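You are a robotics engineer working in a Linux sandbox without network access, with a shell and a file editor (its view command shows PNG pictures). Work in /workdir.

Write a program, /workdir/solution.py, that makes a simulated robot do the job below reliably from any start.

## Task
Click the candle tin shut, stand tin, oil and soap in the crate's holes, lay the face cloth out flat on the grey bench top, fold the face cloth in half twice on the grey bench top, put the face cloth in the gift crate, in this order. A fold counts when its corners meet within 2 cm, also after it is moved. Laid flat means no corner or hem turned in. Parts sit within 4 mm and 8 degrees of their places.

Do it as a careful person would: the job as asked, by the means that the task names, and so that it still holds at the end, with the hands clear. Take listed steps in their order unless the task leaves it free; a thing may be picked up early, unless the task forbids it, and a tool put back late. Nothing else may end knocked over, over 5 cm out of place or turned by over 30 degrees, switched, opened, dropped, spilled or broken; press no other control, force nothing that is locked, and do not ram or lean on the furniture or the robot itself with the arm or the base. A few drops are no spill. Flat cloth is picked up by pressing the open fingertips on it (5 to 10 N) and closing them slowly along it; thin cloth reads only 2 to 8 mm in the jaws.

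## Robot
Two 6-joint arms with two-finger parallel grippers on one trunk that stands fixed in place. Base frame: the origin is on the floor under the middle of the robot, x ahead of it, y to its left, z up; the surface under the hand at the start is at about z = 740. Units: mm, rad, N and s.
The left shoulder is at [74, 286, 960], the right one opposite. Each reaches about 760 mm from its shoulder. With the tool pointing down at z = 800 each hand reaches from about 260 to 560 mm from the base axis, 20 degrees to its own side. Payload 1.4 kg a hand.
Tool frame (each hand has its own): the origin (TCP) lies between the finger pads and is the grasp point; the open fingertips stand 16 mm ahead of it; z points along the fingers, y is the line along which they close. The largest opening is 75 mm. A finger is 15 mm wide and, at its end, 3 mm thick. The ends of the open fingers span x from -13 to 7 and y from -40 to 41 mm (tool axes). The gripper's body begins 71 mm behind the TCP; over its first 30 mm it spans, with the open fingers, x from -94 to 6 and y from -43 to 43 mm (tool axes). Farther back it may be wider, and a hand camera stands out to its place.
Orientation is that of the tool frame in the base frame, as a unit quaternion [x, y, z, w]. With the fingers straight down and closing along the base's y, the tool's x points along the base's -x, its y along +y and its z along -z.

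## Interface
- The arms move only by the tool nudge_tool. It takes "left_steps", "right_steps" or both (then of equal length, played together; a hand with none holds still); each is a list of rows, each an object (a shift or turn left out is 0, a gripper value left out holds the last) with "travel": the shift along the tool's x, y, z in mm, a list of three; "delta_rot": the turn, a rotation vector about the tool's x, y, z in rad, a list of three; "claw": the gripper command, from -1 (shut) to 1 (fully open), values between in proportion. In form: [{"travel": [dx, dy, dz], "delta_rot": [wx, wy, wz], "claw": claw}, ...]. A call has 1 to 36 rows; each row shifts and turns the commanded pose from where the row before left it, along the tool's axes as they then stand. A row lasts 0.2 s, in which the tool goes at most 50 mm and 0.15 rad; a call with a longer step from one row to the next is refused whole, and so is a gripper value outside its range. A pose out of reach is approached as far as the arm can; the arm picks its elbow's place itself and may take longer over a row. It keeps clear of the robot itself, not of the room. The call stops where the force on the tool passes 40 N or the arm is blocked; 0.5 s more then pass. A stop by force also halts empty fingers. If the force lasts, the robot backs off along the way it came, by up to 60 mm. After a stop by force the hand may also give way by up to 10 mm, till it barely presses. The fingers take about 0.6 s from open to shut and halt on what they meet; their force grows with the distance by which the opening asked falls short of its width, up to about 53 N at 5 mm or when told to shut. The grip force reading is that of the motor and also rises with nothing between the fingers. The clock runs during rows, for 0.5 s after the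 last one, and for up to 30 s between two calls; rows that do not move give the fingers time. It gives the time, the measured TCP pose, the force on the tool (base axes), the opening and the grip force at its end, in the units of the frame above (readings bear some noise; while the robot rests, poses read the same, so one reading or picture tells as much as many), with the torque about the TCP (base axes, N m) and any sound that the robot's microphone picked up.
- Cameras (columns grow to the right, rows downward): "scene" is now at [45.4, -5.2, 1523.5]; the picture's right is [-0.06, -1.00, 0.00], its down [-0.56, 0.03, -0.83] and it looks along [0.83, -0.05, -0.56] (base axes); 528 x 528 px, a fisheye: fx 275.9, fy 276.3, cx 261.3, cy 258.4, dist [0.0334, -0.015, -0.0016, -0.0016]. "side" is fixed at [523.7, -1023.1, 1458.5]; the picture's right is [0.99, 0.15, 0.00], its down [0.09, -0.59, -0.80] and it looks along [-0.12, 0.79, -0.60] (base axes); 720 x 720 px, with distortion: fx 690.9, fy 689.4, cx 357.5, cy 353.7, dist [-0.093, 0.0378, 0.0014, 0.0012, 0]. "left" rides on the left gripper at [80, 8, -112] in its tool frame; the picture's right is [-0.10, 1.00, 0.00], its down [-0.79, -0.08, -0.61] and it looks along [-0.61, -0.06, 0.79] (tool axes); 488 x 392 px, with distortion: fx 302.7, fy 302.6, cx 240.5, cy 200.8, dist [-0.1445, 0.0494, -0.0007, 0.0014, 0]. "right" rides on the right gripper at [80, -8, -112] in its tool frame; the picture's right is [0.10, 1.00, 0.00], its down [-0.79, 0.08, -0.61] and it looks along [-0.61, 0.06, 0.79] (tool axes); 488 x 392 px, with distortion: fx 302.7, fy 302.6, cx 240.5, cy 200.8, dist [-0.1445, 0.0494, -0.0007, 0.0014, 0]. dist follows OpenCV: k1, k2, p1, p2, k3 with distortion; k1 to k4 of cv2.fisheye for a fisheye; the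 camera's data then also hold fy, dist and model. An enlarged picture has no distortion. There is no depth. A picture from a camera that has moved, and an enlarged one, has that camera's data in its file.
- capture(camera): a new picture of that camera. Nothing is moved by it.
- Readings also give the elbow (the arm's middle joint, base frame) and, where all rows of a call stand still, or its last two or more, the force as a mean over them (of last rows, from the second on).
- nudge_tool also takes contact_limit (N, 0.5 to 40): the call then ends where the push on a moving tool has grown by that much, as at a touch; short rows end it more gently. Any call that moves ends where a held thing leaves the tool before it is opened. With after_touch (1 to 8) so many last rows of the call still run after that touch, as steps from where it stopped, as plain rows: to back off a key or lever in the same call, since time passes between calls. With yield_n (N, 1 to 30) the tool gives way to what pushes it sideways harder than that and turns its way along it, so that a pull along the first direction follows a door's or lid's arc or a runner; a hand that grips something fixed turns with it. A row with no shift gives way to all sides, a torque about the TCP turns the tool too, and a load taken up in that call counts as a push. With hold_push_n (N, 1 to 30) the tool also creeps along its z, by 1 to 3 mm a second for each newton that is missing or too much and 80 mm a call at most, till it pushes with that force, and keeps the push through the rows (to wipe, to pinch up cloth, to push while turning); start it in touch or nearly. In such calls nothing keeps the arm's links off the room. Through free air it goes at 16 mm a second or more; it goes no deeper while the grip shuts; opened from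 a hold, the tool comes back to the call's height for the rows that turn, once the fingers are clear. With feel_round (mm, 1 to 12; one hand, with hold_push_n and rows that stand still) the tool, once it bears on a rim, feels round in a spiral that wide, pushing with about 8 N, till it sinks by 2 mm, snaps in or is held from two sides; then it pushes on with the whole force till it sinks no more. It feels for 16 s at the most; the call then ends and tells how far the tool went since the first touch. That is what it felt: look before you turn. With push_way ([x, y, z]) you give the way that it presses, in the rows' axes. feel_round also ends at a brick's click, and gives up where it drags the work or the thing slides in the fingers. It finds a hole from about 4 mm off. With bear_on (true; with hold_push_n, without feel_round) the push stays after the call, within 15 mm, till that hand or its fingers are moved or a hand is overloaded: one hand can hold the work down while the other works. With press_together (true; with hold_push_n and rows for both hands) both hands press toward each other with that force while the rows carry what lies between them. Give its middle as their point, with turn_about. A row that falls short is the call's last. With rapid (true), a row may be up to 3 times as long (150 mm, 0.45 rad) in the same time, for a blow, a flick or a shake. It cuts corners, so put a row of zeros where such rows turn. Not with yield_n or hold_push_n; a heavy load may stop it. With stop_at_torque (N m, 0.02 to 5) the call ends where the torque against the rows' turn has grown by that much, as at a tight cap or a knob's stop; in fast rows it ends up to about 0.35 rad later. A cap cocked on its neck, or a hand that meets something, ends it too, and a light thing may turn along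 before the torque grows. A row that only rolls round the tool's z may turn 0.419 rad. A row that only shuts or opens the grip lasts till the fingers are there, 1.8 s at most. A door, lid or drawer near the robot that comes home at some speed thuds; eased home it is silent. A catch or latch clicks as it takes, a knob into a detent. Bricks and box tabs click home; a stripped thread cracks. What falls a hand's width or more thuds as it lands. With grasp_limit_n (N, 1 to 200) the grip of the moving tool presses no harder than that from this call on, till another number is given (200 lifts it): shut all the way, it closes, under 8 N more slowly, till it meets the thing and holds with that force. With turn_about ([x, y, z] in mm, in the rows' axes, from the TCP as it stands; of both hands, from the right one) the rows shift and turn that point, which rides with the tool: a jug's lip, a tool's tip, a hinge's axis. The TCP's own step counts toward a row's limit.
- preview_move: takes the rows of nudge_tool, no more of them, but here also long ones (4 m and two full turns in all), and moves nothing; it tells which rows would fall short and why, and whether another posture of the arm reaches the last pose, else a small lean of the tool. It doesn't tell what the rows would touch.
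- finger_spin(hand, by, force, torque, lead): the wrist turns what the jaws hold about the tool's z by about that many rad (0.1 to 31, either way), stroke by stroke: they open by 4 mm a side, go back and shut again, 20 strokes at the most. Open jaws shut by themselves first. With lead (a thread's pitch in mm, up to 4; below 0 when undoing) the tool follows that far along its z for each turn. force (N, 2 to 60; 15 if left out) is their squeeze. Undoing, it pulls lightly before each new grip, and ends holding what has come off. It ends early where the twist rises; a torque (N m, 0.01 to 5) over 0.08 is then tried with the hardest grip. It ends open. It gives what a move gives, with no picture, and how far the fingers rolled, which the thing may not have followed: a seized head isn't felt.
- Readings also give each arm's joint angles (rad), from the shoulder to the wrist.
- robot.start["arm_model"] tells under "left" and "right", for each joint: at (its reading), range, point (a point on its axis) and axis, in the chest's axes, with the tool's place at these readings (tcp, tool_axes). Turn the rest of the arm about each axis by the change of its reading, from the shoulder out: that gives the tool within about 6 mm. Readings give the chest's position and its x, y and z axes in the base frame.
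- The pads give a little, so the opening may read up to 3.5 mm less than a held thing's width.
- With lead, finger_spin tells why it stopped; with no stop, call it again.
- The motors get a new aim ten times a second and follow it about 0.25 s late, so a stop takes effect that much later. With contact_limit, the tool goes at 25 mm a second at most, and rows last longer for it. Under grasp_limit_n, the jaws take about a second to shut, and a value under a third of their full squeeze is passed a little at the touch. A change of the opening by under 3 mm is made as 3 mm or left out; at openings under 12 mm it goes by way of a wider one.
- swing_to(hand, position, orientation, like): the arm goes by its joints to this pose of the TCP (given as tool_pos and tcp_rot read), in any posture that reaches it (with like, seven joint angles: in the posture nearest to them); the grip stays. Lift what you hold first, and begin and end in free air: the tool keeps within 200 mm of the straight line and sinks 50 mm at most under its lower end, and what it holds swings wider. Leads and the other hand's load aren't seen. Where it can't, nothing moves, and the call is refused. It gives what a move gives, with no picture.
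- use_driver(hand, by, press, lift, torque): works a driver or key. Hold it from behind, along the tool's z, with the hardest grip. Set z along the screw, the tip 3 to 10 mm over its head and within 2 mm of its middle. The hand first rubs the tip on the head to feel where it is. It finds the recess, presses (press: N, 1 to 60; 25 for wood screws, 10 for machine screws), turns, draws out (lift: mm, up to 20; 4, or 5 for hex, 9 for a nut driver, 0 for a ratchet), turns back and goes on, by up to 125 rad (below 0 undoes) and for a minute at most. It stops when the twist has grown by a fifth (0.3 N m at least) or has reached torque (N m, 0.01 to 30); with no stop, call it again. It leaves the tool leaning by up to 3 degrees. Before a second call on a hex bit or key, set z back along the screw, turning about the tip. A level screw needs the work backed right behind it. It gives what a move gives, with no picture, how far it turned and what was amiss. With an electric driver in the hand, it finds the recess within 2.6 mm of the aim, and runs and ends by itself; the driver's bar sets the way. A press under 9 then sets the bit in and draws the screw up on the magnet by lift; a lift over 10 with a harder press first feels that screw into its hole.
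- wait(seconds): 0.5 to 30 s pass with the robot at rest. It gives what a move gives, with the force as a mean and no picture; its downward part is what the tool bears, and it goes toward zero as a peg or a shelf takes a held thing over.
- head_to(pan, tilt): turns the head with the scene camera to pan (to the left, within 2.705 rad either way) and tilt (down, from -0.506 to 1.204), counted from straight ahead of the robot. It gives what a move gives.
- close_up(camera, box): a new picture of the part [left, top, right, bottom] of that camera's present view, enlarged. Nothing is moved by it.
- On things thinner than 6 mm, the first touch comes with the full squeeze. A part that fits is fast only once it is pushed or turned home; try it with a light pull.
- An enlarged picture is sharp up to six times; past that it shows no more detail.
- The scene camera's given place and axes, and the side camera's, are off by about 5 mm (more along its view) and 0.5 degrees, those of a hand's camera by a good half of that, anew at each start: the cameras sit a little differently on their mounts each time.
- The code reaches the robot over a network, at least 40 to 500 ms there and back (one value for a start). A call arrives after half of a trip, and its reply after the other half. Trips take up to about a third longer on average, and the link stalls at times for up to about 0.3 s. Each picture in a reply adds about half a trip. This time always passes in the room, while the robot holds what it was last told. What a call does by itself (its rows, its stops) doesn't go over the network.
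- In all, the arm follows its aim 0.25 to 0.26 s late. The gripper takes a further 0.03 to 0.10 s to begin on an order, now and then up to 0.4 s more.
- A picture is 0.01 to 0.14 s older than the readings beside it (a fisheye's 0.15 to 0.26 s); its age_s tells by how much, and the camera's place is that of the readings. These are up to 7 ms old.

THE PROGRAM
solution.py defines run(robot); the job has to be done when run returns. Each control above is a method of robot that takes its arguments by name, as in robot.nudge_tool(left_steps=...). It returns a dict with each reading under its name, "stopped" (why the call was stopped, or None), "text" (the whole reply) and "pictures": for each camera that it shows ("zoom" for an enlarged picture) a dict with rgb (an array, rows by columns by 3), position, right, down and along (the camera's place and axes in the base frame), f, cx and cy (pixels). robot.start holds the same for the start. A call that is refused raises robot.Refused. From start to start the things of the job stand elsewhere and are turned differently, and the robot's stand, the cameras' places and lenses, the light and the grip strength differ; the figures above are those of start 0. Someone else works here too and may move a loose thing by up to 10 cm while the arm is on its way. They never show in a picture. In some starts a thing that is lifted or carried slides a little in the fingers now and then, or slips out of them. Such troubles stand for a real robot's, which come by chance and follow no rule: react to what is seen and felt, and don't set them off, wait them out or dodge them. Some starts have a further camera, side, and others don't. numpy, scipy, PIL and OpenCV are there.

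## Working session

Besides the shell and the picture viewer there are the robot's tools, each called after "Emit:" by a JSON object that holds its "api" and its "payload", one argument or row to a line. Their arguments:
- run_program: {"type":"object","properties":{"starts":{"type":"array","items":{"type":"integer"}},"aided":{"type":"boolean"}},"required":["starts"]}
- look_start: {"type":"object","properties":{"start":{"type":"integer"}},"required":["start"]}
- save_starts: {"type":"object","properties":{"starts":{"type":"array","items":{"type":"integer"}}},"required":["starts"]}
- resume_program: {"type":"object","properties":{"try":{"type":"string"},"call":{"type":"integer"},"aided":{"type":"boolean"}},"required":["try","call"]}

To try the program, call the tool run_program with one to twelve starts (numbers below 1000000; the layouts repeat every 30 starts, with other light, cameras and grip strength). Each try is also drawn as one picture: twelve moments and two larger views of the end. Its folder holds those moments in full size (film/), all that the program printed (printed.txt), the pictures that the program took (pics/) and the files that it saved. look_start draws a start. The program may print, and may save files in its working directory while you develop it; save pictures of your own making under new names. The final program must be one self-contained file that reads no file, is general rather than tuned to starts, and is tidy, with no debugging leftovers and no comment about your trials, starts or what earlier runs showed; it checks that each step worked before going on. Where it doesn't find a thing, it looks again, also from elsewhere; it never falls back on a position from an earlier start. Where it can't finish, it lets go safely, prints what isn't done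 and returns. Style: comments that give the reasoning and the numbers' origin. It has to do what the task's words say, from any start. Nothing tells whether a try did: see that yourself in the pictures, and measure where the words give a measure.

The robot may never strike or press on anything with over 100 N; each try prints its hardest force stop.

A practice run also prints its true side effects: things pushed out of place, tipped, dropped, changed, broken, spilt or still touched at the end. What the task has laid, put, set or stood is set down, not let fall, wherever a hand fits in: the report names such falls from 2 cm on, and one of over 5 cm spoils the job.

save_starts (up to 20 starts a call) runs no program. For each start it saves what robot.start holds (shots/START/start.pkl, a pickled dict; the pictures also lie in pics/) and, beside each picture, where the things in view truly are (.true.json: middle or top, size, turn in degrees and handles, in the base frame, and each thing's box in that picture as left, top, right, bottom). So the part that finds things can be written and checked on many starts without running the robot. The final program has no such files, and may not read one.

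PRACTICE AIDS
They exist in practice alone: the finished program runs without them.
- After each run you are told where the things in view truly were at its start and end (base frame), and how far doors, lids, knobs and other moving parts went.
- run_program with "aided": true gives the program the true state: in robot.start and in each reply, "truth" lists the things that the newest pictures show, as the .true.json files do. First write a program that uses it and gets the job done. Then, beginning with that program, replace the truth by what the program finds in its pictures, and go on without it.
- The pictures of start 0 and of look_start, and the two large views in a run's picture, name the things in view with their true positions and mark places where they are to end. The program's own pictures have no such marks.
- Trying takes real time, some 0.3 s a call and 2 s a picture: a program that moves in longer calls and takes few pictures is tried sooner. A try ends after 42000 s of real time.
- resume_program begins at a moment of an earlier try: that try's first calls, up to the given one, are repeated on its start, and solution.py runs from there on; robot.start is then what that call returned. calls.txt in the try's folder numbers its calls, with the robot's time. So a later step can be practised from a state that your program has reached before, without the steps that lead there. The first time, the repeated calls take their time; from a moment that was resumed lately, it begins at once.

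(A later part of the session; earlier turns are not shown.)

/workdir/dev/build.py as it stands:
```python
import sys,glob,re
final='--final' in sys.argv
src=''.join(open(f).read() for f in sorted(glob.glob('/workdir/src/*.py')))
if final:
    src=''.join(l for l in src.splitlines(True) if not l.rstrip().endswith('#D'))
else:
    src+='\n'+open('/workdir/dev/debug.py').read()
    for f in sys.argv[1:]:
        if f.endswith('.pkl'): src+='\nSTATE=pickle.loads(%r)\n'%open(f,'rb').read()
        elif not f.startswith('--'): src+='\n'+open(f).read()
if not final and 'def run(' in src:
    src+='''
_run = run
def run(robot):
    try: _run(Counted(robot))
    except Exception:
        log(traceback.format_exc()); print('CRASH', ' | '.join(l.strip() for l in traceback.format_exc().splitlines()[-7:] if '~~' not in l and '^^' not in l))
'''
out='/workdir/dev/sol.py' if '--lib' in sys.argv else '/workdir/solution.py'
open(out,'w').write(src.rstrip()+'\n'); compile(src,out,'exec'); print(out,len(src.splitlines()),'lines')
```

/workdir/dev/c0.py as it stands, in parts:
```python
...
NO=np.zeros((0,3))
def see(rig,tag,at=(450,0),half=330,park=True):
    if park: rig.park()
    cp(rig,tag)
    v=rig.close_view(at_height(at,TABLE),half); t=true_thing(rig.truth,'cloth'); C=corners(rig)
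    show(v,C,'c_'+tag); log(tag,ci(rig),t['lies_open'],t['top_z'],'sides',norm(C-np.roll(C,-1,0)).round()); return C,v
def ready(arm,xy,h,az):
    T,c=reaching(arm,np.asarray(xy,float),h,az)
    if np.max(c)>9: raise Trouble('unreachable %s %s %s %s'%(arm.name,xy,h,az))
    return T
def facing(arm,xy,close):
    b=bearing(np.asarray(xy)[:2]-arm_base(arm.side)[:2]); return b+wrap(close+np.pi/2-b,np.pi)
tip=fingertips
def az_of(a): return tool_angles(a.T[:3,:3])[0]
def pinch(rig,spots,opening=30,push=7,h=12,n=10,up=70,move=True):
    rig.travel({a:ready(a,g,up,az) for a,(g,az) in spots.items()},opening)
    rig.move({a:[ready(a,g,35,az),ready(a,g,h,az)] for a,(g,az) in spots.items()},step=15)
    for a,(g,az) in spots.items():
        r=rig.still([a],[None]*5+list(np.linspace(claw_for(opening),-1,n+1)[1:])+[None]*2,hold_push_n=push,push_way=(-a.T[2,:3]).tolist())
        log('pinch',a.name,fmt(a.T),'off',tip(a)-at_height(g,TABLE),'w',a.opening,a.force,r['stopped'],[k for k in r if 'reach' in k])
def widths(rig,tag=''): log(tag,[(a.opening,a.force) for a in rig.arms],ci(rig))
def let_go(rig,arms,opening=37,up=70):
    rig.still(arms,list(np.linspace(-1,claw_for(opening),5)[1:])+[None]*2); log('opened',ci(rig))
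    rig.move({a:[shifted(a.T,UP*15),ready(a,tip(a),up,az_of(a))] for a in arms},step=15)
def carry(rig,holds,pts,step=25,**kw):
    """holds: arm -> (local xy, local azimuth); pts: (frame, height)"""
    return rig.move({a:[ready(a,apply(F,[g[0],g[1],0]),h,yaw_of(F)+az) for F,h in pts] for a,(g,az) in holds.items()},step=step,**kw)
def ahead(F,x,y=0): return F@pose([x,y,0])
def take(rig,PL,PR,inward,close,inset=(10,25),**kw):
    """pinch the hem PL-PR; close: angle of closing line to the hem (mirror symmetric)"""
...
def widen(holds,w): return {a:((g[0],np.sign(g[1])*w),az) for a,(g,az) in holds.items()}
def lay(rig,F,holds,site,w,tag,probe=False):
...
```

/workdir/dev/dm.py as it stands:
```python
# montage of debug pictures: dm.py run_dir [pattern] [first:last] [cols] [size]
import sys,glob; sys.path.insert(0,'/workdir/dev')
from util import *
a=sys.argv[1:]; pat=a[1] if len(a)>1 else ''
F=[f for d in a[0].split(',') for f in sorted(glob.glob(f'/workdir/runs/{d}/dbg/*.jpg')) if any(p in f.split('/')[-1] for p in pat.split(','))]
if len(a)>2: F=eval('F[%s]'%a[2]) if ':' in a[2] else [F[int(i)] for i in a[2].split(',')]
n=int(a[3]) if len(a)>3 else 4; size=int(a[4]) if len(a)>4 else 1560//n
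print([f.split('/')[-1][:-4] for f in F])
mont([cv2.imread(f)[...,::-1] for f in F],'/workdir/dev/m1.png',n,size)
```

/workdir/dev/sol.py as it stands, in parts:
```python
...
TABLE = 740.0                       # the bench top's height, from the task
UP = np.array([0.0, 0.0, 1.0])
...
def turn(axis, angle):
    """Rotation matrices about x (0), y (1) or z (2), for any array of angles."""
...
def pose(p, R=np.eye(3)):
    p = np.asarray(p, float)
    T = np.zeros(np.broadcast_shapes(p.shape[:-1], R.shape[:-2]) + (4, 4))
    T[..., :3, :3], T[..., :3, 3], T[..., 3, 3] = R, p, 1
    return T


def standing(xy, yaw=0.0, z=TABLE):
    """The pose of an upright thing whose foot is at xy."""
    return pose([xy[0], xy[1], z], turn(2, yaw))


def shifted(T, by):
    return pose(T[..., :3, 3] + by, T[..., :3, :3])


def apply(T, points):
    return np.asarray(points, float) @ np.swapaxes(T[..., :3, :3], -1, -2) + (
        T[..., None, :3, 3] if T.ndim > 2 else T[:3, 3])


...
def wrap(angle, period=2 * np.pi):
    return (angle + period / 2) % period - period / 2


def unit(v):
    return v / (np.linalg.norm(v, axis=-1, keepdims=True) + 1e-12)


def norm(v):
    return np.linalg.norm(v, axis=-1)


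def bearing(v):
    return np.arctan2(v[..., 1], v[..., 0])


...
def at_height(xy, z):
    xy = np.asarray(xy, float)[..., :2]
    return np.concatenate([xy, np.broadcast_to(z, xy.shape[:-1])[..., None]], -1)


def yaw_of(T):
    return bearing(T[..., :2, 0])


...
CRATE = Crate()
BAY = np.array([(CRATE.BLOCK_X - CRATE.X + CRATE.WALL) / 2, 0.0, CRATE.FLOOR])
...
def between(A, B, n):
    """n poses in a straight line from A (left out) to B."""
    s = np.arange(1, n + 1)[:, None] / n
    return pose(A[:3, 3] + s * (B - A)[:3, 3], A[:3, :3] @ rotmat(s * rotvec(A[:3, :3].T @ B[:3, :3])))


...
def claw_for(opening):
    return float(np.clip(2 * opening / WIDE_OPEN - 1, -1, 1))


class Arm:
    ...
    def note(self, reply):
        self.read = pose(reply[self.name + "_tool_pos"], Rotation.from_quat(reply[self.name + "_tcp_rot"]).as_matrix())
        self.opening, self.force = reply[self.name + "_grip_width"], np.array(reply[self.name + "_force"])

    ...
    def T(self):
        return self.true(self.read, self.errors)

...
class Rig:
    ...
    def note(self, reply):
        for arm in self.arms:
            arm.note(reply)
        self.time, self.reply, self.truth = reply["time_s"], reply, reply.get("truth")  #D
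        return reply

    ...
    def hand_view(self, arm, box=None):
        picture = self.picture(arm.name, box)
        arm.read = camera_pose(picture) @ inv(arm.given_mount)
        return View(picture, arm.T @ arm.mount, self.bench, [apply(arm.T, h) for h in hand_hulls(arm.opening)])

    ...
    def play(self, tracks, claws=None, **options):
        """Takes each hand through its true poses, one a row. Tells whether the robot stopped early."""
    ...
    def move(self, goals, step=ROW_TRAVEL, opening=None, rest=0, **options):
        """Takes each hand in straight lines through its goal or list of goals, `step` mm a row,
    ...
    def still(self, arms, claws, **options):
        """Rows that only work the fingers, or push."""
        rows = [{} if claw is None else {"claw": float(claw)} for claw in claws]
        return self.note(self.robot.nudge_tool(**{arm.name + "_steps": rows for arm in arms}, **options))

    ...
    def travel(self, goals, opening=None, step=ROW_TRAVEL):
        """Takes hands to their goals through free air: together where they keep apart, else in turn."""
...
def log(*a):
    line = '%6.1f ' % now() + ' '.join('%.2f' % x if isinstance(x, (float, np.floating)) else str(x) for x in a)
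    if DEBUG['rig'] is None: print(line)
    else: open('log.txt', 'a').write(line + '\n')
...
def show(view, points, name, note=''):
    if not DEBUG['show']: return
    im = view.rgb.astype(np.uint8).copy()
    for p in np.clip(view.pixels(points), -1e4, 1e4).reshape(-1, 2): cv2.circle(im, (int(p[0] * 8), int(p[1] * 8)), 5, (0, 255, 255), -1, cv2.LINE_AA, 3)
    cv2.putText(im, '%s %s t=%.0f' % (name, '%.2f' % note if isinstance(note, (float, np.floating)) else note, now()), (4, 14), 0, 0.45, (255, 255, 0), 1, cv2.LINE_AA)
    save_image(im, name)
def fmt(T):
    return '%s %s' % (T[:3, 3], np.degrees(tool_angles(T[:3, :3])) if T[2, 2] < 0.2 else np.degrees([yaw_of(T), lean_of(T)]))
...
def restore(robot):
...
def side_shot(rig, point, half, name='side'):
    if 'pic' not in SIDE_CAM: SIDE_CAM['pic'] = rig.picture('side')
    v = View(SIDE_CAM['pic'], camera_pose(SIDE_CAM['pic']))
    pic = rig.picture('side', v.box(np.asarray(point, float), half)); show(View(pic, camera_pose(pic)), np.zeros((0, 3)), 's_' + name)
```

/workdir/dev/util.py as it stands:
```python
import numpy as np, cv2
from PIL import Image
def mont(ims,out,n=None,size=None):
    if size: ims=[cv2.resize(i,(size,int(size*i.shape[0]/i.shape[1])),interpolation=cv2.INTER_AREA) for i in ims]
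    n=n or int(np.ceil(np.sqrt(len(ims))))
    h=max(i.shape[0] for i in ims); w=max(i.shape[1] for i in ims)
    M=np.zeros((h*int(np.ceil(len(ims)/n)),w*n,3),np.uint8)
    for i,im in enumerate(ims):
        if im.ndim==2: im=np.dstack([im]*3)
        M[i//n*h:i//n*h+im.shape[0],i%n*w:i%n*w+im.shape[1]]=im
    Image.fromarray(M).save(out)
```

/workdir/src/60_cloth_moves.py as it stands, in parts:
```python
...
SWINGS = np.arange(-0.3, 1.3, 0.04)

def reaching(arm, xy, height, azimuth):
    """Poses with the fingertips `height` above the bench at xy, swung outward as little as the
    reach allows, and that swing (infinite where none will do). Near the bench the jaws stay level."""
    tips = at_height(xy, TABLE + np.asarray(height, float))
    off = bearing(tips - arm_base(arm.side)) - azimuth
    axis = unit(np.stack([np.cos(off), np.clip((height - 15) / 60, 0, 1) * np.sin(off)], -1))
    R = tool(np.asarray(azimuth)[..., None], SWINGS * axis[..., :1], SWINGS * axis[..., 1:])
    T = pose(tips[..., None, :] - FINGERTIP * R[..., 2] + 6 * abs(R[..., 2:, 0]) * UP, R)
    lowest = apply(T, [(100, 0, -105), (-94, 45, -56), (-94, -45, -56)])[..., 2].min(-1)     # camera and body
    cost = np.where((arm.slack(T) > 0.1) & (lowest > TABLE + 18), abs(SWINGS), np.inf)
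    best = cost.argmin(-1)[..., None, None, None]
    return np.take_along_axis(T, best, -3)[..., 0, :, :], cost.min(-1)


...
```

View /workdir/dev/m1.png

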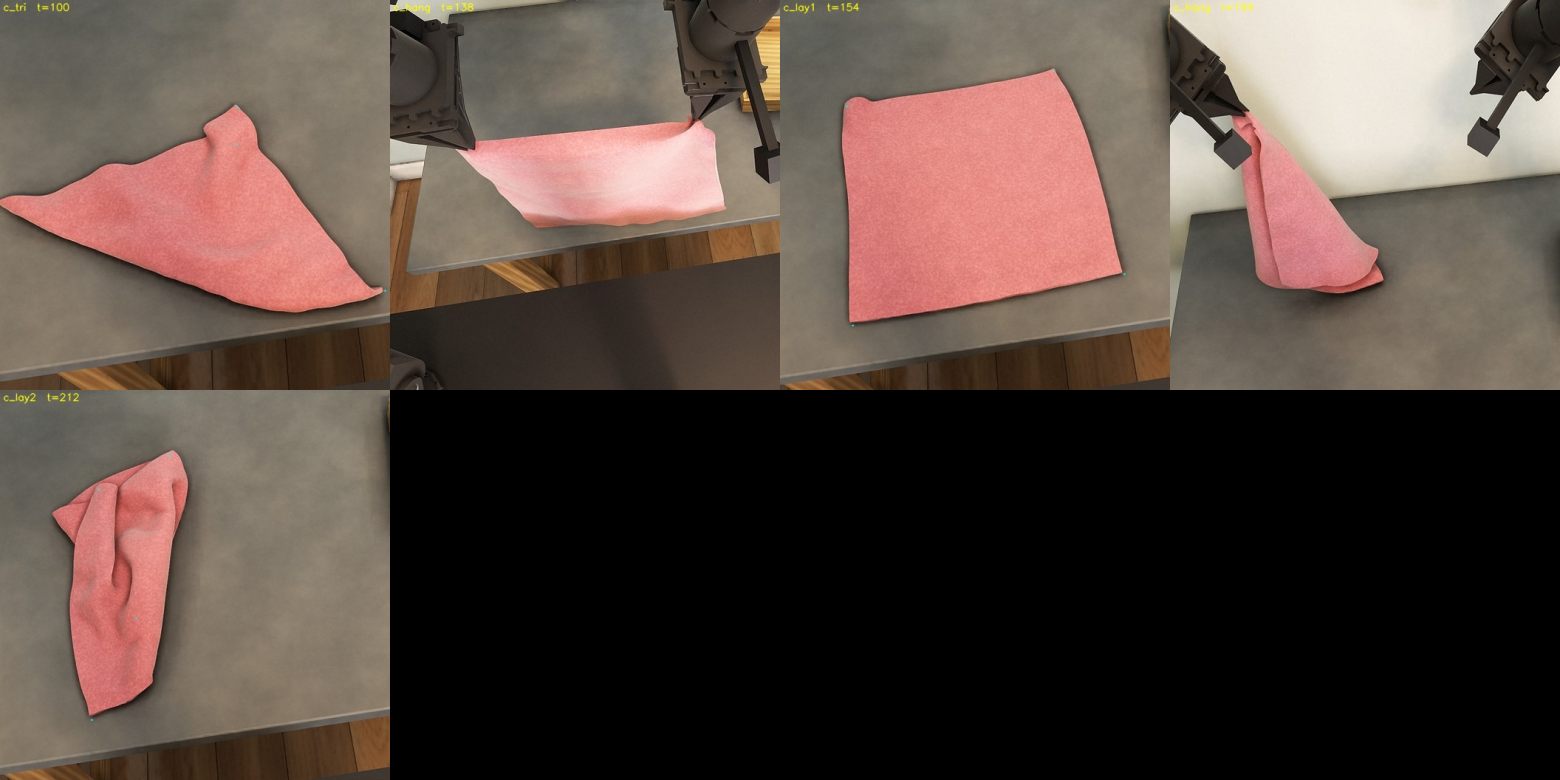

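```bash
cd /workdir && python3 - <<'E'
s=open('dev/c0.py').read()
a=s.index('def pinch('); b=s.index('def widths')
s=s[:a]+'''def closing(opening,step=4.):
    return [claw_for(w) for w in np.arange(opening-step,7,-step)]+[-1]
def pinch(rig,spots,opening=30,push=7,h=10,up=70,step=4.):
    rig.travel({a:ready(a,g,up,az) for a,(g,az) in spots.items()},opening)
    rig.move({a:[ready(a,g,35,az),ready(a,g,h+6,az)] for a,(g,az) in spots.items()},step=15)
    for a,(g,az) in spots.items():
        for k in range(4):
            rig.move({a:ready(a,g,h,az)},step=15,opening=opening+3*k)
            r=rig.still([a],[None]*5+closing(opening+3*k,step)+[None],hold_push_n=push+k,push_way=(-a.T[2,:3]).tolist())
            log('pinch',a.name,fmt(a.T),'off',tip(a)-at_height(g,TABLE),'w',a.opening,a.force,r['stopped'],[k for k in r if 'reach' in k])
            rig.move({a:shifted(a.T,UP*12)},step=15)
            if a.opening>1.2: break
            rig.still([a],[claw_for(opening+3*k+3)])
'''+s[b:]
s+='''
def fold1(rig,C,i,j,k,l,close,inset,tag,opening=36,short=0,end_h=12):
    """i,j: corners held by L,R; they go to k,l"""
    L,R=rig.arms; F,holds=take(rig,C[i],C[j],C[k]-C[i],close,inset,opening=opening)
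    u=unit((C[k]-C[l])[:2]); n=np.array([u[1],-u[0]]); n*=np.sign(n@F[:2,0]); G=standing((C[k]+C[l])/2,bearing(n))
    W=norm((C[k]-C[l])[:2])/2-inset[1]-opening/4*abs(np.cos(close))
    goal=widen({a:((-g[0]-short,g[1]),az) for a,(g,az) in holds.items()},W); way={}
    for a in (L,R):
        p0,p1=tip(a)[:2],apply(G,[*goal[a][0],0])[:2]
        way[a]=[ready(a,p0+s*(p1-p0),h,yaw_of(F)+holds[a][1]+s*wrap(yaw_of(G)-yaw_of(F))) for s,h in ((.08,40),(.25,80),(.5,105),(.75,80),(.92,40),(1,end_h))]
    rig.move(way,step=18,rest=1); widths(rig,'folded'); show(rig.hand_view(L),NO,'c_hand')
    let_go(rig,rig.arms,opening); C,v=see(rig,tag,C.mean(0),200)
    log('MISS',((C[i]-C[k])@G[:3,:3]).round(),((C[j]-C[l])@G[:3,:3]).round()); return C
'''
open('dev/c0.py','w').write(s)
E
cat > dev/c5.py <<'E'
def run(robot):
    rig=restore(robot); L,R=rig.arms; rig.note(robot.wait(seconds=.5))
    C,v=see(rig,'start',(420,130),200)
    F,holds=take(rig,C[3],C[0],C[1]-C[0],np.pi/4,(20,20),opening=36)
    C,v=lay(rig,F,holds,standing((290,40),0),122,'flat')
    C=fold1(rig,C,2,1,3,0,0,(12,25),'fold_a')
    F,holds=take(rig,C[2],C[1],[1,0,0]*np.ones(3),0,(12,22),opening=26)
    C,v=lay(rig,F,holds,standing((290,40),0),118,'flat2')
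    C=fold1(rig,C,1,2,0,3,0,(12,25),'fold_b') if False else C
E
python3 - <<'E'
s=open('/workdir/dev/c5.py').read()
s=s[:s.rindex('    C=fold1')]+'''    C=fold1(rig,C,2,1,3,0,np.pi/4,(20,20),'fold_b')
'''
open('/workdir/dev/c5.py','w').write(s)
E
python3 dev/build.py dev/c0.py dev/c5.py runs/014_start4/state_lay1.pkl
```

```text
/workdir/solution.py 1223 lines
```

Emit:
{"api": "resume_program", "payload": {
  "try": "014_start4",
  "call": 75,
  "aided": true
}}

```text
start 4: the program ran to its end; ended at 376 s after 77 calls; force stops 0; side effects: none; picture: runs/015_start4/film.png
truly, at the start (base frame, mm): gift crate middle [538.0, -335.0, 760.0], turned -97.0 degrees; copper candle tin middle [308.0, -586.0, 765.0], turned -40.0 degrees; bath oil bottle middle [424.0, -564.0, 778.0], turned -118.0 degrees; soap cube middle [344.0, -510.0, 757.0], turned -4.0 degrees; copper tin lid middle [323.0, -432.0, 746.0], turned -112.0 degrees; face cloth middle [376.0, -90.0, 765.0], its own corners [[400.0, -16.0, 743.0], [336.0, -95.0, 743.0], [390.0, -234.0, 743.0], [442.0, -8.0, 743.0]], 28% lying open; grey bench top top [523.0, -150.0, 740.0], turned -90.0 degrees; gift crate top [542.0, -298.0, 745.0], turned -97.0 degrees
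truly, at the end (base frame, mm): gift crate middle [538.0, -335.0, 760.0], turned -97.0 degrees; copper candle tin middle [308.0, -586.0, 765.0], turned -40.0 degrees; bath oil bottle middle [424.0, -564.0, 778.0], turned -118.0 degrees; soap cube middle [344.0, -510.0, 757.0], turned -4.0 degrees; copper tin lid middle [323.0, -432.0, 746.0], turned -112.0 degrees; face cloth middle [504.0, 52.0, 751.0], its own corners [[540.0, -108.0, 746.0], [486.0, -80.0, 763.0], [469.0, 131.0, 757.0], [561.0, 179.0, 743.0]], 37% lying open; grey bench top top [523.0, -150.0, 740.0], turned -90.0 degrees; gift crate top [542.0, -298.0, 745.0], turned -97.0 degrees
```

```bash
cd /workdir && cat runs/015_start4/log.txt | sed 's/array//g' | cut -c1-200; python3 dev/dm.py 015_start4 c_ : 5
```

```text
 156.0 CHECKPOINT start call 77
 156.0 start [[310, -84, 3], [600, -40, 6], [584, 230, 3], [295, 212, 3]] 0.98 755.00 sides [294. 270. 289. 296.]
 167.6 pinch left [316.2 189.9 758. ] [47.8  0.8 -0.2] off [ 0.1 -2.6  2. ] w 4.20 [-0.6  1.4  8.1] None []
 173.5 pinch right [333.6 -56.8 760.2] [-42.8   0.9   1.9] off [5.3 6.7 4.2] w 2.40 [ 0.5 -0.3  8. ] None []
 181.4 hang [(4.0, ([ 4. , -1.1,  1.4])), (2.2, ([-2.3, -0.2, -1.3]))] [[587, -71, 316], [613, -84, 69], [639, 209, 85], [608, 154, 297]]
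 183.0 taut [(4.0, ([ 3.1, -0.9,  0.6])), (2.2, ([3.6, 1.7, 1. ]))] [[588, -83, 314], [640, -76, 71], [653, 215, 91], [612, 167, 303]]
 188.5 laid [(4.0, ([ 1.1, -0.7, -1.1])), (2.2, ([1.5, 0.5, 1.7]))] [[306, -82, 20], [579, -80, 7], [560, 212, 3], [305, 169, 3]]
 196.5 opened [[292, -94, 13], [579, -80, 7], [560, 212, 3], [295, 179, 3]]
 202.2 CHECKPOINT flat call 94
 202.2 flat [[289, -99, 6], [579, -80, 7], [560, 212, 3], [290, 186, 5]] 0.96 764.00 sides [290. 292. 272. 285.]
 214.4 pinch left [546.5 185.6 756. ] [ 3.7  2.7 -0. ] off [-2.7 -0.4  0. ] w 3.70 [1.1 0.2 8.1] None []
 221.3 pinch right [561.9 -48.7 760.2] [ 2.7 20.2  2. ] off [2.1 8.1 5.2] w 3.50 [-2.   1.5  8.3] None []
 227.6 folded [(3.5, ([ 0. , -0.3,  2. ])), (3.5, ([-0.1, -0.2,  4.9]))] [[295, -103, 3], [326, -84, 12], [322, 160, 10], [271, 183, 12]]
 240.0 opened [[292, -91, 3], [322, -73, 15], [317, 164, 15], [268, 175, 10]]
 245.8 CHECKPOINT fold_a call 108
 245.8 fold_a [[295, -99, 3], [250, -90, 2], [229, 170, -1], [268, 180, 3]] 0.53 765.00 sides [ 46. 261.  40. 281.]
 245.8 MISS [39. 11. -4.] [45. -9. -1.]
 257.1 pinch left [237.8 149.2 758.4] [4.7 0.1 0.5] off [-4.7  0.5  2.4] w 3.50 [-2.2  0.7  7. ] None []
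 267.1 pinch right [259.5 -65.4 761.7] [4.5 1.  0.2] off [-0.2  1.8  5.7] w 0.60 [ 0.1 -1.5  7.8] None []
 268.4    stop: stopped in row 1 (right hand): the held thing left the tool; the commanded pose is now the measured one []
 274.4 pinch right [258.6 -65.6 761.4] [4.3 0.9 0.4] off [-1.2  1.6  5.4] w 3.40 [ 0.4 -0.4 10.2] None []
 282.9 hang [(3.4, ([ 3.8, -1.7,  1.9])), (3.4, ([-0.3, -0.3, -1.8]))] [[608, -115, 111], [603, -74, 306], [611, 143, 300], [610, 171, 90]]
 284.7 taut [(3.4, ([ 0.7, -2.9,  1.3])), (3.4, ([-2.7,  0.7, -0.4]))] [[622, -115, 115], [604, -81, 312], [612, 151, 307], [615, 176, 96]]
 290.0 laid [(3.4, ([ 3.2, -1.5, 10.9])), (3.4, ([ 2.9,  3.3, -0.2]))] [[549, -116, 7], [302, -88, 3], [322, 145, 2], [560, 178, 3]]
 292.4 opened [[549, -116, 7], [293, -104, 2], [321, 153, 3], [560, 178, 3]]
 298.1 CHECKPOINT flat2 call 129
 298.1 flat2 [[549, -116, 7], [287, -103, 3], [320, 153, 3], [560, 178, 3]] 0.88 772.00 sides [263. 258. 241. 294.]
 316.3 pinch left [336.  129.6 758.6] [37.9  0.9 -0.2] off [-1.  -0.7  2.6] w 0.00 [-0.1  0.   8. ] None []
 329.2 pinch left [336.6 128.1 758.2] [37.9  0.3 -0.5] off [-0.5 -2.4  2.2] w 0.60 [-0.3  0.1  8.6] None []
 330.5    stop: stopped in row 1 (left hand): the held thing left the tool; the commanded pose is now the measured one []
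 337.6 pinch left [336.3 127.5 757.8] [37.8  0.4 -0.2] off [-0.8 -2.9  1.8] w 3.70 [-0.9  1.8  8.6] None []
 343.2 pinch right [316.3 -81.4 759.6] [127.8   0.6  -1.8] off [7.2 4.4 3.7] w 2.10 [-0.5  1.1  9.5] None []
 349.4 folded [(3.5, ([-3.9, -1.8,  0.3])), (1.9, ([-3. ,  2.2,  1.5]))] [[531, -115, 5], [496, -75, 38], [471, 128, 18], [562, 180, 3]]
 367.1 opened [[546, -106, 6], [492, -80, 24], [470, 130, 17], [562, 180, 3]]
 375.6 CHECKPOINT fold_b call 151
 375.6 fold_b [[544, -108, 6], [490, -80, 23], [470, 131, 17], [562, 180, 3]] 0.37 781.00 sides [ 63. 212. 105. 288.]
 375.6 MISS [-90. -52.  14.] [-55.  25.  17.]
['001_c_start', '002_c_hang', '003_c_flat', '004_c_hand', '005_c_fold_a', '006_c_hang', '007_c_flat2', '008_c_hand', '009_c_fold_b']
```

View /workdir/dev/m1.png

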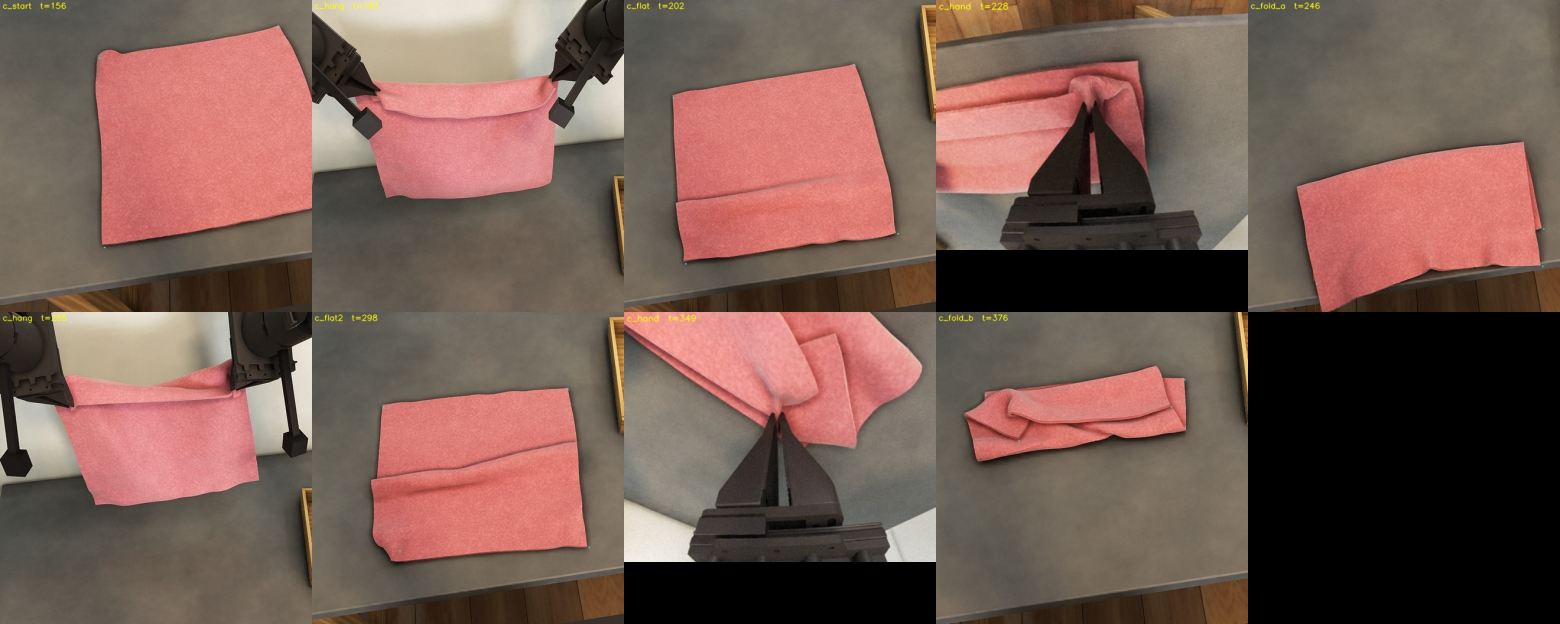

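```bash
cd /workdir && python3 - <<'E'
s=open('src/60_cloth_moves.py').read()
s=s.replace("def reaching(arm, xy, height, azimuth):","def reaching(arm, xy, height, azimuth, swing=0.0):").replace("abs(SWINGS), np.inf)","abs(SWINGS - swing), np.inf)")
open('src/60_cloth_moves.py','w').write(s)
s=open('dev/c0.py').read()
s=s.replace("def ready(arm,xy,h,az):\n    T,c=reaching(arm,np.asarray(xy,float),h,az)","def ready(arm,xy,h,az,sw=0.):\n    T,c=reaching(arm,np.asarray(xy,float),h,az,sw)")
s=s.replace("def carry(rig,holds,pts,step=25,**kw):","def carry(rig,holds,pts,step=25,sw=0.,**kw):").replace("h,yaw_of(F)+az) for F,h in pts]","h,yaw_of(F)+az,sw*min(h/250,1)) for F,h in pts]")
s+='''
def release(rig,outs,opening=36,up=70):
    """open while drifting by outs[arm]"""
    n=5; rig.play({a:between(a.T,shifted(a.T,o),n) for a,o in outs.items()},[claw_for(w) for w in np.linspace(8,opening,n)])
    rig.move({a:[shifted(a.T,UP*15),ready(a,tip(a),up,az_of(a))] for a in outs},step=15)
def lay2(rig,F,holds,site,w,tag,sw=0.6):
    H=ahead(site,320); carry(rig,holds,[(F,40),(F,120)],step=20)
    holds=widen(holds,w-10); carry(rig,holds,[(H,230),(H,330)],rest=2,sw=sw); widths(rig,'hang')
    holds=widen(holds,w)
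    carry(rig,holds,[(ahead(site,x),h) for x,h in ((320,280),(285,215),(220,150),(150,90),(80,40),(30,14),(0,8))],sw=sw); widths(rig,'laid')
    release(rig,{a:site[:3,1]*np.sign(g[1])*10 for a,(g,az) in holds.items()}); return see(rig,tag,apply(site,[150,0,0]),220)
def midfold(rig,C,i,j,k,l,site,tag,off=0,opening=36,inset=16):
    """L pinches between i and k, R between j and l; site: final crest, x -> body"""
    L,R=rig.arms; PL,PR=(C[i]+C[k])/2,(C[j]+C[l])/2; u=unit((PL-PR)[:2]); n=np.array([u[1],-u[0]]); s=np.sign(n@site[:2,0]); F=standing((PL+PR)/2,bearing(s*n)); w=norm((PL-PR)[:2])/2-inset
    holds={a:((0,y*w),bearing(u)+(np.pi if a is L else 0)-yaw_of(F)) for a,y in ((L,s),(R,-s))}; F=ahead(F,off)
    pinch(rig,{a:(apply(F,[*g,0]),az+yaw_of(F)) for a,(g,az) in holds.items()},opening=opening); widths(rig,'pinched')
    H=ahead(site,190); carry(rig,holds,[(F,60),(F,175),(H,175)],step=20,rest=2); widths(rig,'hang'); side_shot(rig,H[:3,3]+UP*90,200,'hang')
    carry(rig,holds,[(ahead(site,x),h) for x,h in ((185,145),(150,105),(100,60),(50,28),(20,16),(0,12))],step=18); widths(rig,'laid')
    release(rig,{a:site[:3,0]*0 for a in holds},opening); C,v=see(rig,tag,apply(site,[75,0,0]),200)
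    log('MISS',((C[i]-C[k])@site[:3,:3]).round(),((C[j]-C[l])@site[:3,:3]).round()); return C
def midfold2(rig,a,g,d,site,tag,opening=66,push=10):
    """one hand at g, closing along d"""
    az=facing(a,g,d); F=standing(g,yaw_of(site)+wrap(d-yaw_of(site),np.pi)); holds={a:((0,0),az-yaw_of(F))}
    pinch(rig,{a:(g,az)},opening=opening,push=push,h=16); widths(rig,'pinched')
    H=ahead(site,190); carry(rig,holds,[(F,60),(F,175),(H,175)],step=20,rest=2); widths(rig,'hang'); side_shot(rig,H[:3,3]+UP*90,150,'hang'); show(rig.hand_view(a),NO,'c_hand')
    carry(rig,holds,[(ahead(site,x),h) for x,h in ((185,145),(150,105),(100,60),(50,30),(20,20),(0,16))],step=18); widths(rig,'laid')
    release(rig,{a:0*UP},50); C,v=see(rig,tag,apply(site,[75,0,0]),140)
    log('MISS',((C-C.mean(0))@site[:3,:3]).round().tolist()); return C
'''
open('dev/c0.py','w').write(s)
E
cat > dev/c5.py <<'E'
def run(robot):
    rig=restore(robot); L,R=rig.arms; rig.note(robot.wait(seconds=.5))
    C,v=see(rig,'start',(420,50),200)
    F,holds=take(rig,C[2],C[1],C[0]-C[1],0,(13,26),opening=36)
    C,v=lay2(rig,F,holds,standing((570,40),np.pi),113,'flat')
    C=midfold(rig,C,2,1,3,0,standing((500,40),np.pi),'fold1')
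    u=unit((C[2]+C[3]-C[0]-C[1])[:2]); n=np.array([u[1],-u[0]]); g=C.mean(0)[:2]+68*n
    C=midfold2(rig,L,g,bearing(u),standing((430,200),-np.pi/2),'fold2')
E
python3 dev/build.py dev/c0.py dev/c5.py runs/015_start4/state_flat.pkl
```

```text
/workdir/solution.py 1250 lines
```

Emit:
{"api": "resume_program", "payload": {
  "try": "015_start4",
  "call": 94,
  "aided": true
}}

```text
start 4: the program ran to its end; ended at 323 s after 47 calls; force stops 0; side effects: none; picture: runs/016_start4/film.png
truly, at the start (base frame, mm): gift crate middle [538.0, -335.0, 760.0], turned -97.0 degrees; copper candle tin middle [308.0, -586.0, 765.0], turned -40.0 degrees; bath oil bottle middle [424.0, -564.0, 778.0], turned -118.0 degrees; soap cube middle [344.0, -510.0, 757.0], turned -4.0 degrees; copper tin lid middle [323.0, -432.0, 746.0], turned -112.0 degrees; face cloth middle [376.0, -90.0, 765.0], its own corners [[400.0, -16.0, 743.0], [336.0, -95.0, 743.0], [390.0, -234.0, 743.0], [442.0, -8.0, 743.0]], 28% lying open; grey bench top top [523.0, -150.0, 740.0], turned -90.0 degrees; gift crate top [542.0, -298.0, 745.0], turned -97.0 degrees
truly, at the end (base frame, mm): gift crate middle [538.0, -335.0, 760.0], turned -97.0 degrees; copper candle tin middle [308.0, -586.0, 765.0], turned -40.0 degrees; bath oil bottle middle [424.0, -564.0, 778.0], turned -118.0 degrees; soap cube middle [344.0, -510.0, 757.0], turned -4.0 degrees; copper tin lid middle [323.0, -432.0, 746.0], turned -112.0 degrees; face cloth middle [438.0, 34.0, 748.0], its own corners [[362.0, -100.0, 743.0], [388.0, -104.0, 743.0], [378.0, 167.0, 743.0], [368.0, 171.0, 755.0]], 47% lying open; grey bench top top [523.0, -150.0, 740.0], turned -90.0 degrees; gift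 crate top [542.0, -298.0, 745.0], turned -97.0 degrees
```

```bash
cd /workdir && cat runs/016_start4/log.txt | sed 's/array//g' | cut -c1-200; python3 dev/dm.py 016_start4 c_,s_ : 4
```

```text
 204.7 CHECKPOINT start call 96
 204.7 start [[289, -99, 6], [579, -80, 7], [560, 212, 3], [290, 186, 5]] 0.96 764.00 sides [290. 292. 272. 285.]
 221.7 pinch left [547.9 183.9 756. ] [3.8 3.2 0.2] off [-0.2 -0.9  0. ] w 5.80 [-1.2  0.3  8.9] None []
 229.1 pinch right [560.5 -49.5 760. ] [ 3.  20.8  0.9] off [2.  6.  5.1] w 3.50 [1.  1.3 9.5] None []
 237.4 hang [(3.7, ([-0.3,  0.1, -1.1])), (3.4, ([-1.7, -0.9, -1.8]))] [[246, -97, 74], [255, -70, 330], [252, 146, 321], [172, 183, 74]]
 243.0 laid [(3.7, ([-4.3,  0.6,  1.2])), (3.0, ([-5. , -1.8,  0.2]))] [[289, -117, 3], [575, -67, 13], [569, 154, 3], [275, 180, 9]]
 251.7 CHECKPOINT flat call 111
 251.7 flat [[289, -117, 3], [578, -91, 5], [566, 186, 3], [274, 179, 9]] 0.96 750.00 sides [290. 277. 292. 296.]
 265.8 pinch left [421.2 168.3 757.3] [-87.4   0.8   0.2] off [0.9 1.6 1.3] w 3.80 [ 1.1 -1.3  9.5] None []
 271.7 pinch right [432.1 -90.2 760. ] [92.8  0.7  0. ] off [-0.7 -2.1  4. ] w 4.00 [-2.1 -0.1  6.1] None []
 272.7 pinched [(3.8, ([ 0.4, -0.3, -1.1])), (3.8, ([ 1.2,  1.8, -0.9]))] [[305, -115, 3], [552, -103, 5], [552, 195, 3], [291, 181, 9]]
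 277.1 hang [(3.8, ([ 2. , -0.7,  0.4])), (3.8, ([1.1, 1.4, 0.1]))] [[312, -106, 41], [329, -105, 57], [315, 184, 41], [303, 186, 43]]
 282.4 laid [(3.8, ([-3.2,  0.6,  1.7])), (3.8, ([-3.8, -1.9,  1.3]))] [[373, -112, 3], [397, -115, 3], [379, 182, 3], [369, 184, 15]]
 291.7 CHECKPOINT fold1 call 127
 291.7 fold1 [[368, -110, 3], [393, -114, 3], [378, 182, 3], [369, 184, 15]] 0.52 766.00 sides [ 25. 296.  15. 294.]
 291.7 MISS [ -9.   3. -12.] [-25.   5.   0.]
 304.8 pinch left [442.7  36.7 761.2] [ 1.5  0.9 -0.1] off [-1.9 -0.5  5.2] w 29.30 [0.6 0.8 5. ] stopped in row 14 (left hand): the held thing left the tool; the commanded pose is now the measured on
 305.8 pinched [(29.0, ([ 0.1,  0.8, -0.8])), (35.8, ([-0.4, -0.1,  0.6]))] [[366, -102, 3], [392, -105, 3], [379, 166, 3], [369, 168, 15]]
 309.2 hang [(29.0, ([ 3.2, -2.2,  1.7])), (35.8, ([-0.1, -0.4,  0.2]))] [[366, -102, 3], [392, -105, 3], [379, 166, 3], [369, 169, 15]]
 314.4 laid [(29.0, ([ 2.4, -0.9, -1.1])), (35.8, ([-0.7,  0.3, -0.8]))] [[366, -102, 3], [392, -105, 3], [379, 166, 3], [369, 169, 15]]
 322.0 CHECKPOINT fold2 call 140
 322.0 fold2 [[366, -102, 3], [392, -105, 3], [379, 166, 3], [369, 169, 15]] 0.47 773.00 sides [ 26. 271.  16. 271.]
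 322.0 MISS [[134.0, -10.0, -3.0], [137.0, 16.0, -3.0], [-134.0, 2.0, -3.0], [-137.0, -8.0, 9.0]]
['001_c_start', '002_c_flat', '003_s_hang', '004_c_fold1', '005_s_hang', '006_c_hand', '007_c_fold2']
```

View /workdir/dev/m1.png

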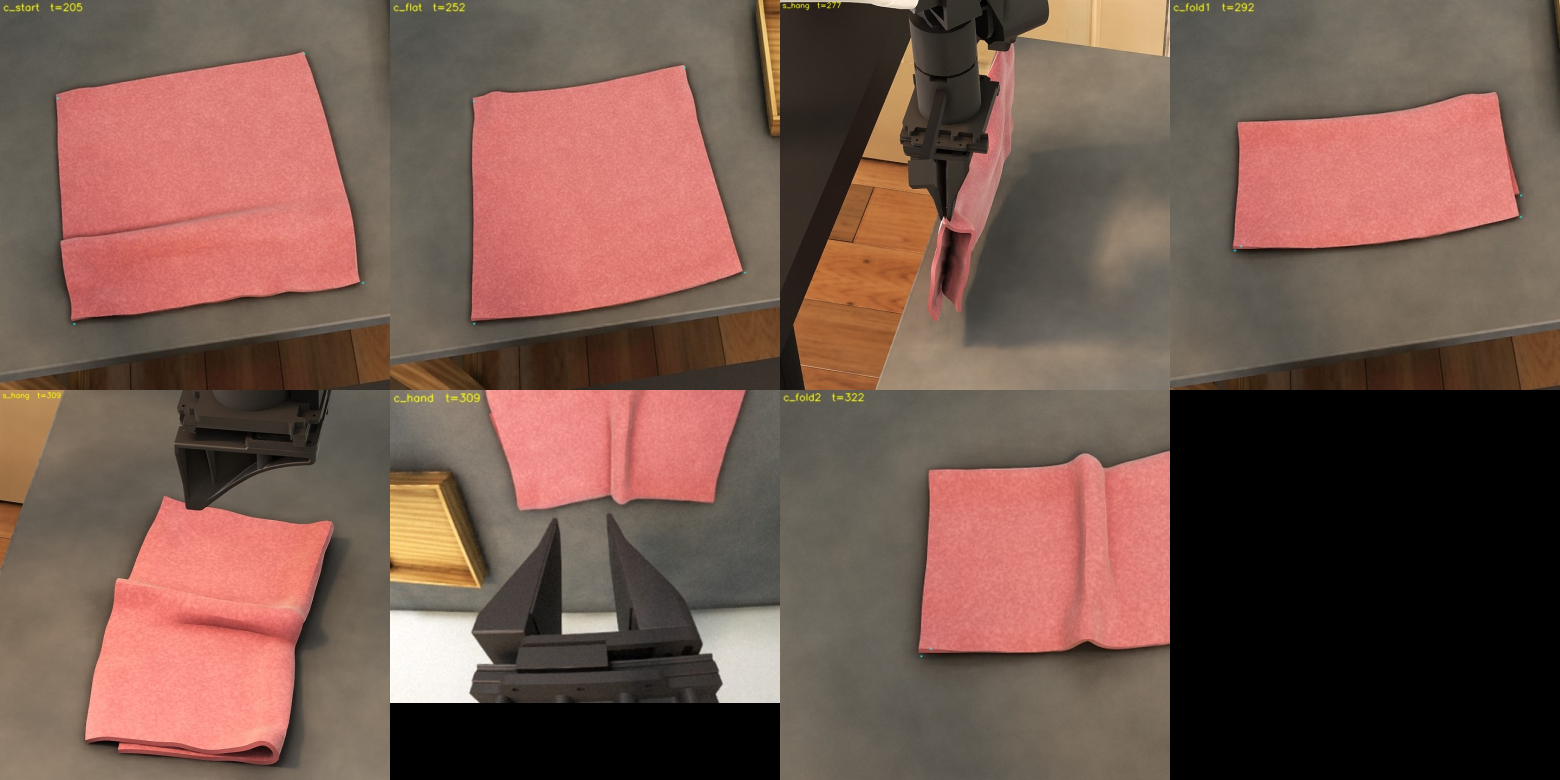

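```bash
cd /workdir && python3 - <<'E'
s=open('dev/c0.py').read()
s=s.replace("""            r=rig.still([a],[None]*5+closing(opening+3*k,step)+[None],hold_push_n=push+k,push_way=(-a.T[2,:3]).tolist())
""","""            r=rig.still([a],[None]*5+closing(opening+3*k,step)+[None],hold_push_n=push+k,push_way=(-a.T[2,:3]).tolist())
            for _ in range(4):
                if r['stopped']:
                    log('again',a.opening,r['stopped'][:60]); r=rig.still([a],closing(a.opening,step)+[None],hold_push_n=push+k,push_way=(-a.T[2,:3]).tolist())
""")
s+='''
def stow(rig,a,g,d,opening=60,push=9):
    """g: pinch point at the spine, d: direction to the body"""
    K=rig.places[CRATE]; az=facing(a,g,d); F=standing(g,d); holds={a:((0,0),az-d)}
    best=min([(sum(reaching(a,apply(S,[x,0,0]),h,yaw_of(S)+az-d)[1] for x,h in ((0,20),(150,170))),i,S) for i,S in enumerate(K@pose([BAY[0],0,0],turn(2,k*np.pi/2))@pose([-62,0,0]) for k in range(4))]); site=best[2]; log('site',best[:2],fmt(site))
    pinch(rig,{a:(g,az)},opening=opening,push=push,h=30); widths(rig,'pinched'); show(rig.hand_view(a),NO,'c_hand')
    H=ahead(site,125); carry(rig,holds,[(F,60),(ahead(F,60),150),(ahead(F,60),215)],step=20,rest=2); widths(rig,'hang'); side_shot(rig,F[:3,3]+UP*130,150,'hang')
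    carry(rig,holds,[(ahead(F,60),250),(H,250),(H,170)],step=25,rest=2); side_shot(rig,H[:3,3]+UP*100,150,'hang')
    carry(rig,holds,[(ahead(site,x),h) for x,h in ((122,145),(95,110),(60,70),(25,40),(0,24))],step=15); widths(rig,'laid')
    release(rig,{a:site[:3,0]*8},36,100); C,v=see(rig,'stowed',apply(site,[75,0,0]),140)
    log('MISS',((C-C.mean(0))@site[:3,:3]).round().tolist()); return C
'''
open('dev/c0.py','w').write(s)
E
cat > dev/c5.py <<'E'
def run(robot):
    rig=restore(robot); L,R=rig.arms; rig.note(robot.wait(seconds=.5))
    C,v=see(rig,'start',(420,50),200)
    u=unit((C[2]+C[3]-C[0]-C[1])[:2]); n=np.array([u[1],-u[0]]); g=C.mean(0)[:2]+68*n
    site=standing((430,-40),np.pi/2)
    C=midfold2(rig,R,g,bearing(u),site,'fold2'); side_shot(rig,(430,30,740),120,'packet')
    stow(rig,R,apply(site,[10,0,0]),np.pi/2); side_shot(rig,rig.places[CRATE][:3,3],150,'packet')
E
python3 dev/build.py dev/c0.py dev/c5.py runs/016_start4/state_fold1.pkl
```

```text
/workdir/solution.py 1263 lines
```

Emit:
{"api": "resume_program", "payload": {
  "try": "016_start4",
  "call": 127,
  "aided": true
}}

```text
start 4: the program ran to its end; ended at 371 s after 33 calls; force stops 0; side effects: none; picture: runs/017_start4/film.png
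truly, at the start (base frame, mm): gift crate middle [538.0, -335.0, 760.0], turned -97.0 degrees; copper candle tin middle [308.0, -586.0, 765.0], turned -40.0 degrees; bath oil bottle middle [424.0, -564.0, 778.0], turned -118.0 degrees; soap cube middle [344.0, -510.0, 757.0], turned -4.0 degrees; copper tin lid middle [323.0, -432.0, 746.0], turned -112.0 degrees; face cloth middle [376.0, -90.0, 765.0], its own corners [[400.0, -16.0, 743.0], [336.0, -95.0, 743.0], [390.0, -234.0, 743.0], [442.0, -8.0, 743.0]], 28% lying open; grey bench top top [523.0, -150.0, 740.0], turned -90.0 degrees; gift crate top [542.0, -298.0, 745.0], turned -97.0 degrees
truly, at the end (base frame, mm): gift crate middle [538.0, -335.0, 760.0], turned -97.0 degrees; copper candle tin middle [308.0, -586.0, 765.0], turned -40.0 degrees; bath oil bottle middle [424.0, -564.0, 778.0], turned -118.0 degrees; soap cube middle [344.0, -510.0, 757.0], turned -4.0 degrees; copper tin lid middle [323.0, -432.0, 746.0], turned -112.0 degrees; face cloth middle [558.0, -300.0, 758.0], its own corners [[501.0, -389.0, 753.0], [474.0, -342.0, 749.0], [466.0, -328.0, 751.0], [457.0, -332.0, 763.0]], 29% lying open; grey bench top top [523.0, -150.0, 740.0], turned -90.0 degrees; gift crate top [542.0, -298.0, 745.0], turned -97.0 degrees
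```

```bash
cd /workdir && cat runs/017_start4/log.txt | sed 's/array//g' | cut -c1-200; python3 dev/dm.py 017_start4 c_,s_ 1: 5
```

```text
 293.0 CHECKPOINT start call 128
 293.0 start [[368, -110, 3], [393, -114, 3], [378, 182, 3], [369, 184, 15]] 0.52 766.00 sides [ 25. 296.  15. 294.]
 306.2 pinch right [443.   39.9 763.8] [1.3 8.3 0.7] off [0.4 2.9 7.9] w 8.60 [-2.7 -2.8  9.6] None []
 307.3 pinched [(35.8, ([0.7, 0.4, 0.5])), (8.6, ([-0.6, -0.6,  1.1]))] [[376, -93, 3], [401, -94, 3], [384, 161, 3], [374, 164, 15]]
 311.6 hang [(35.8, ([-0.9,  0.1,  0. ])), (8.3, ([ 1. ,  0.4, -0.3]))] [[379, 117, 28], [420, 146, 21], [411, 154, 25], [404, 170, 23]]
 317.3 laid [(35.8, ([-0.6,  0.1, -0.2])), (8.2, ([2. , 1.9, 3.4]))] [[355, 67, 9], [403, 100, 3], [392, 106, 7], [380, 114, 17]]
 330.8 CHECKPOINT fold2 call 142
 330.8 fold2 [[353, 77, 9], [401, 110, 3], [389, 116, 7], [378, 124, 16]] 0.29 775.00 sides [58. 13. 16. 53.]
 330.8 MISS [[-29.0, 27.0, 0.0], [3.0, -20.0, -6.0], [9.0, -9.0, -2.0], [17.0, 2.0, 7.0]]
 330.8 site (np.float64(0.23999999999999966), 3) [ 610.6 -303.6  740. ] [173.7   0. ]
 345.8 pinch right [429.3 -21.2 766.9] [-0.7  0.7  2.9] off [-0.5  9.6 10.9] w 9.80 [ 1.2  0.9 11.5] None []
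 346.8 pinched [(35.8, ([-0.4,  0.1, -0.9])), (9.3, ([-1.8, -0.4,  2.8]))] [[353, 66, 9], [401, 99, 3], [390, 104, 7], [380, 112, 17]]
 351.1 hang [(35.8, ([ 0.1,  0. , -0.2])), (9.0, ([2. , 0.6, 0.2]))] [[360, 11, 75], [411, 31, 68], [415, 41, 72], [408, 55, 73]]
 360.9 laid [(35.8, ([-0.3, -0.3,  0.1])), (8.6, ([-6. ,  0.8,  2.8]))] [[509, -389, 13], [481, -342, 9], [474, -327, 11], [465, -332, 23]]
 370.4 CHECKPOINT stowed call 158
 370.4 stowed [[508, -389, 13], [481, -342, 9], [473, -328, 11], [464, -332, 23]] 0.29 778.00 sides [54. 16. 16. 73.]
 370.4 MISS [[-31.0, 38.0, -1.0], [1.0, -6.0, -5.0], [11.0, -19.0, -3.0], [19.0, -13.0, 9.0]]
['002_s_hang', '003_c_hand', '004_c_fold2', '005_s_packet', '006_c_hand', '007_s_hang', '008_s_hang', '009_c_stowed', '010_s_packet']
```

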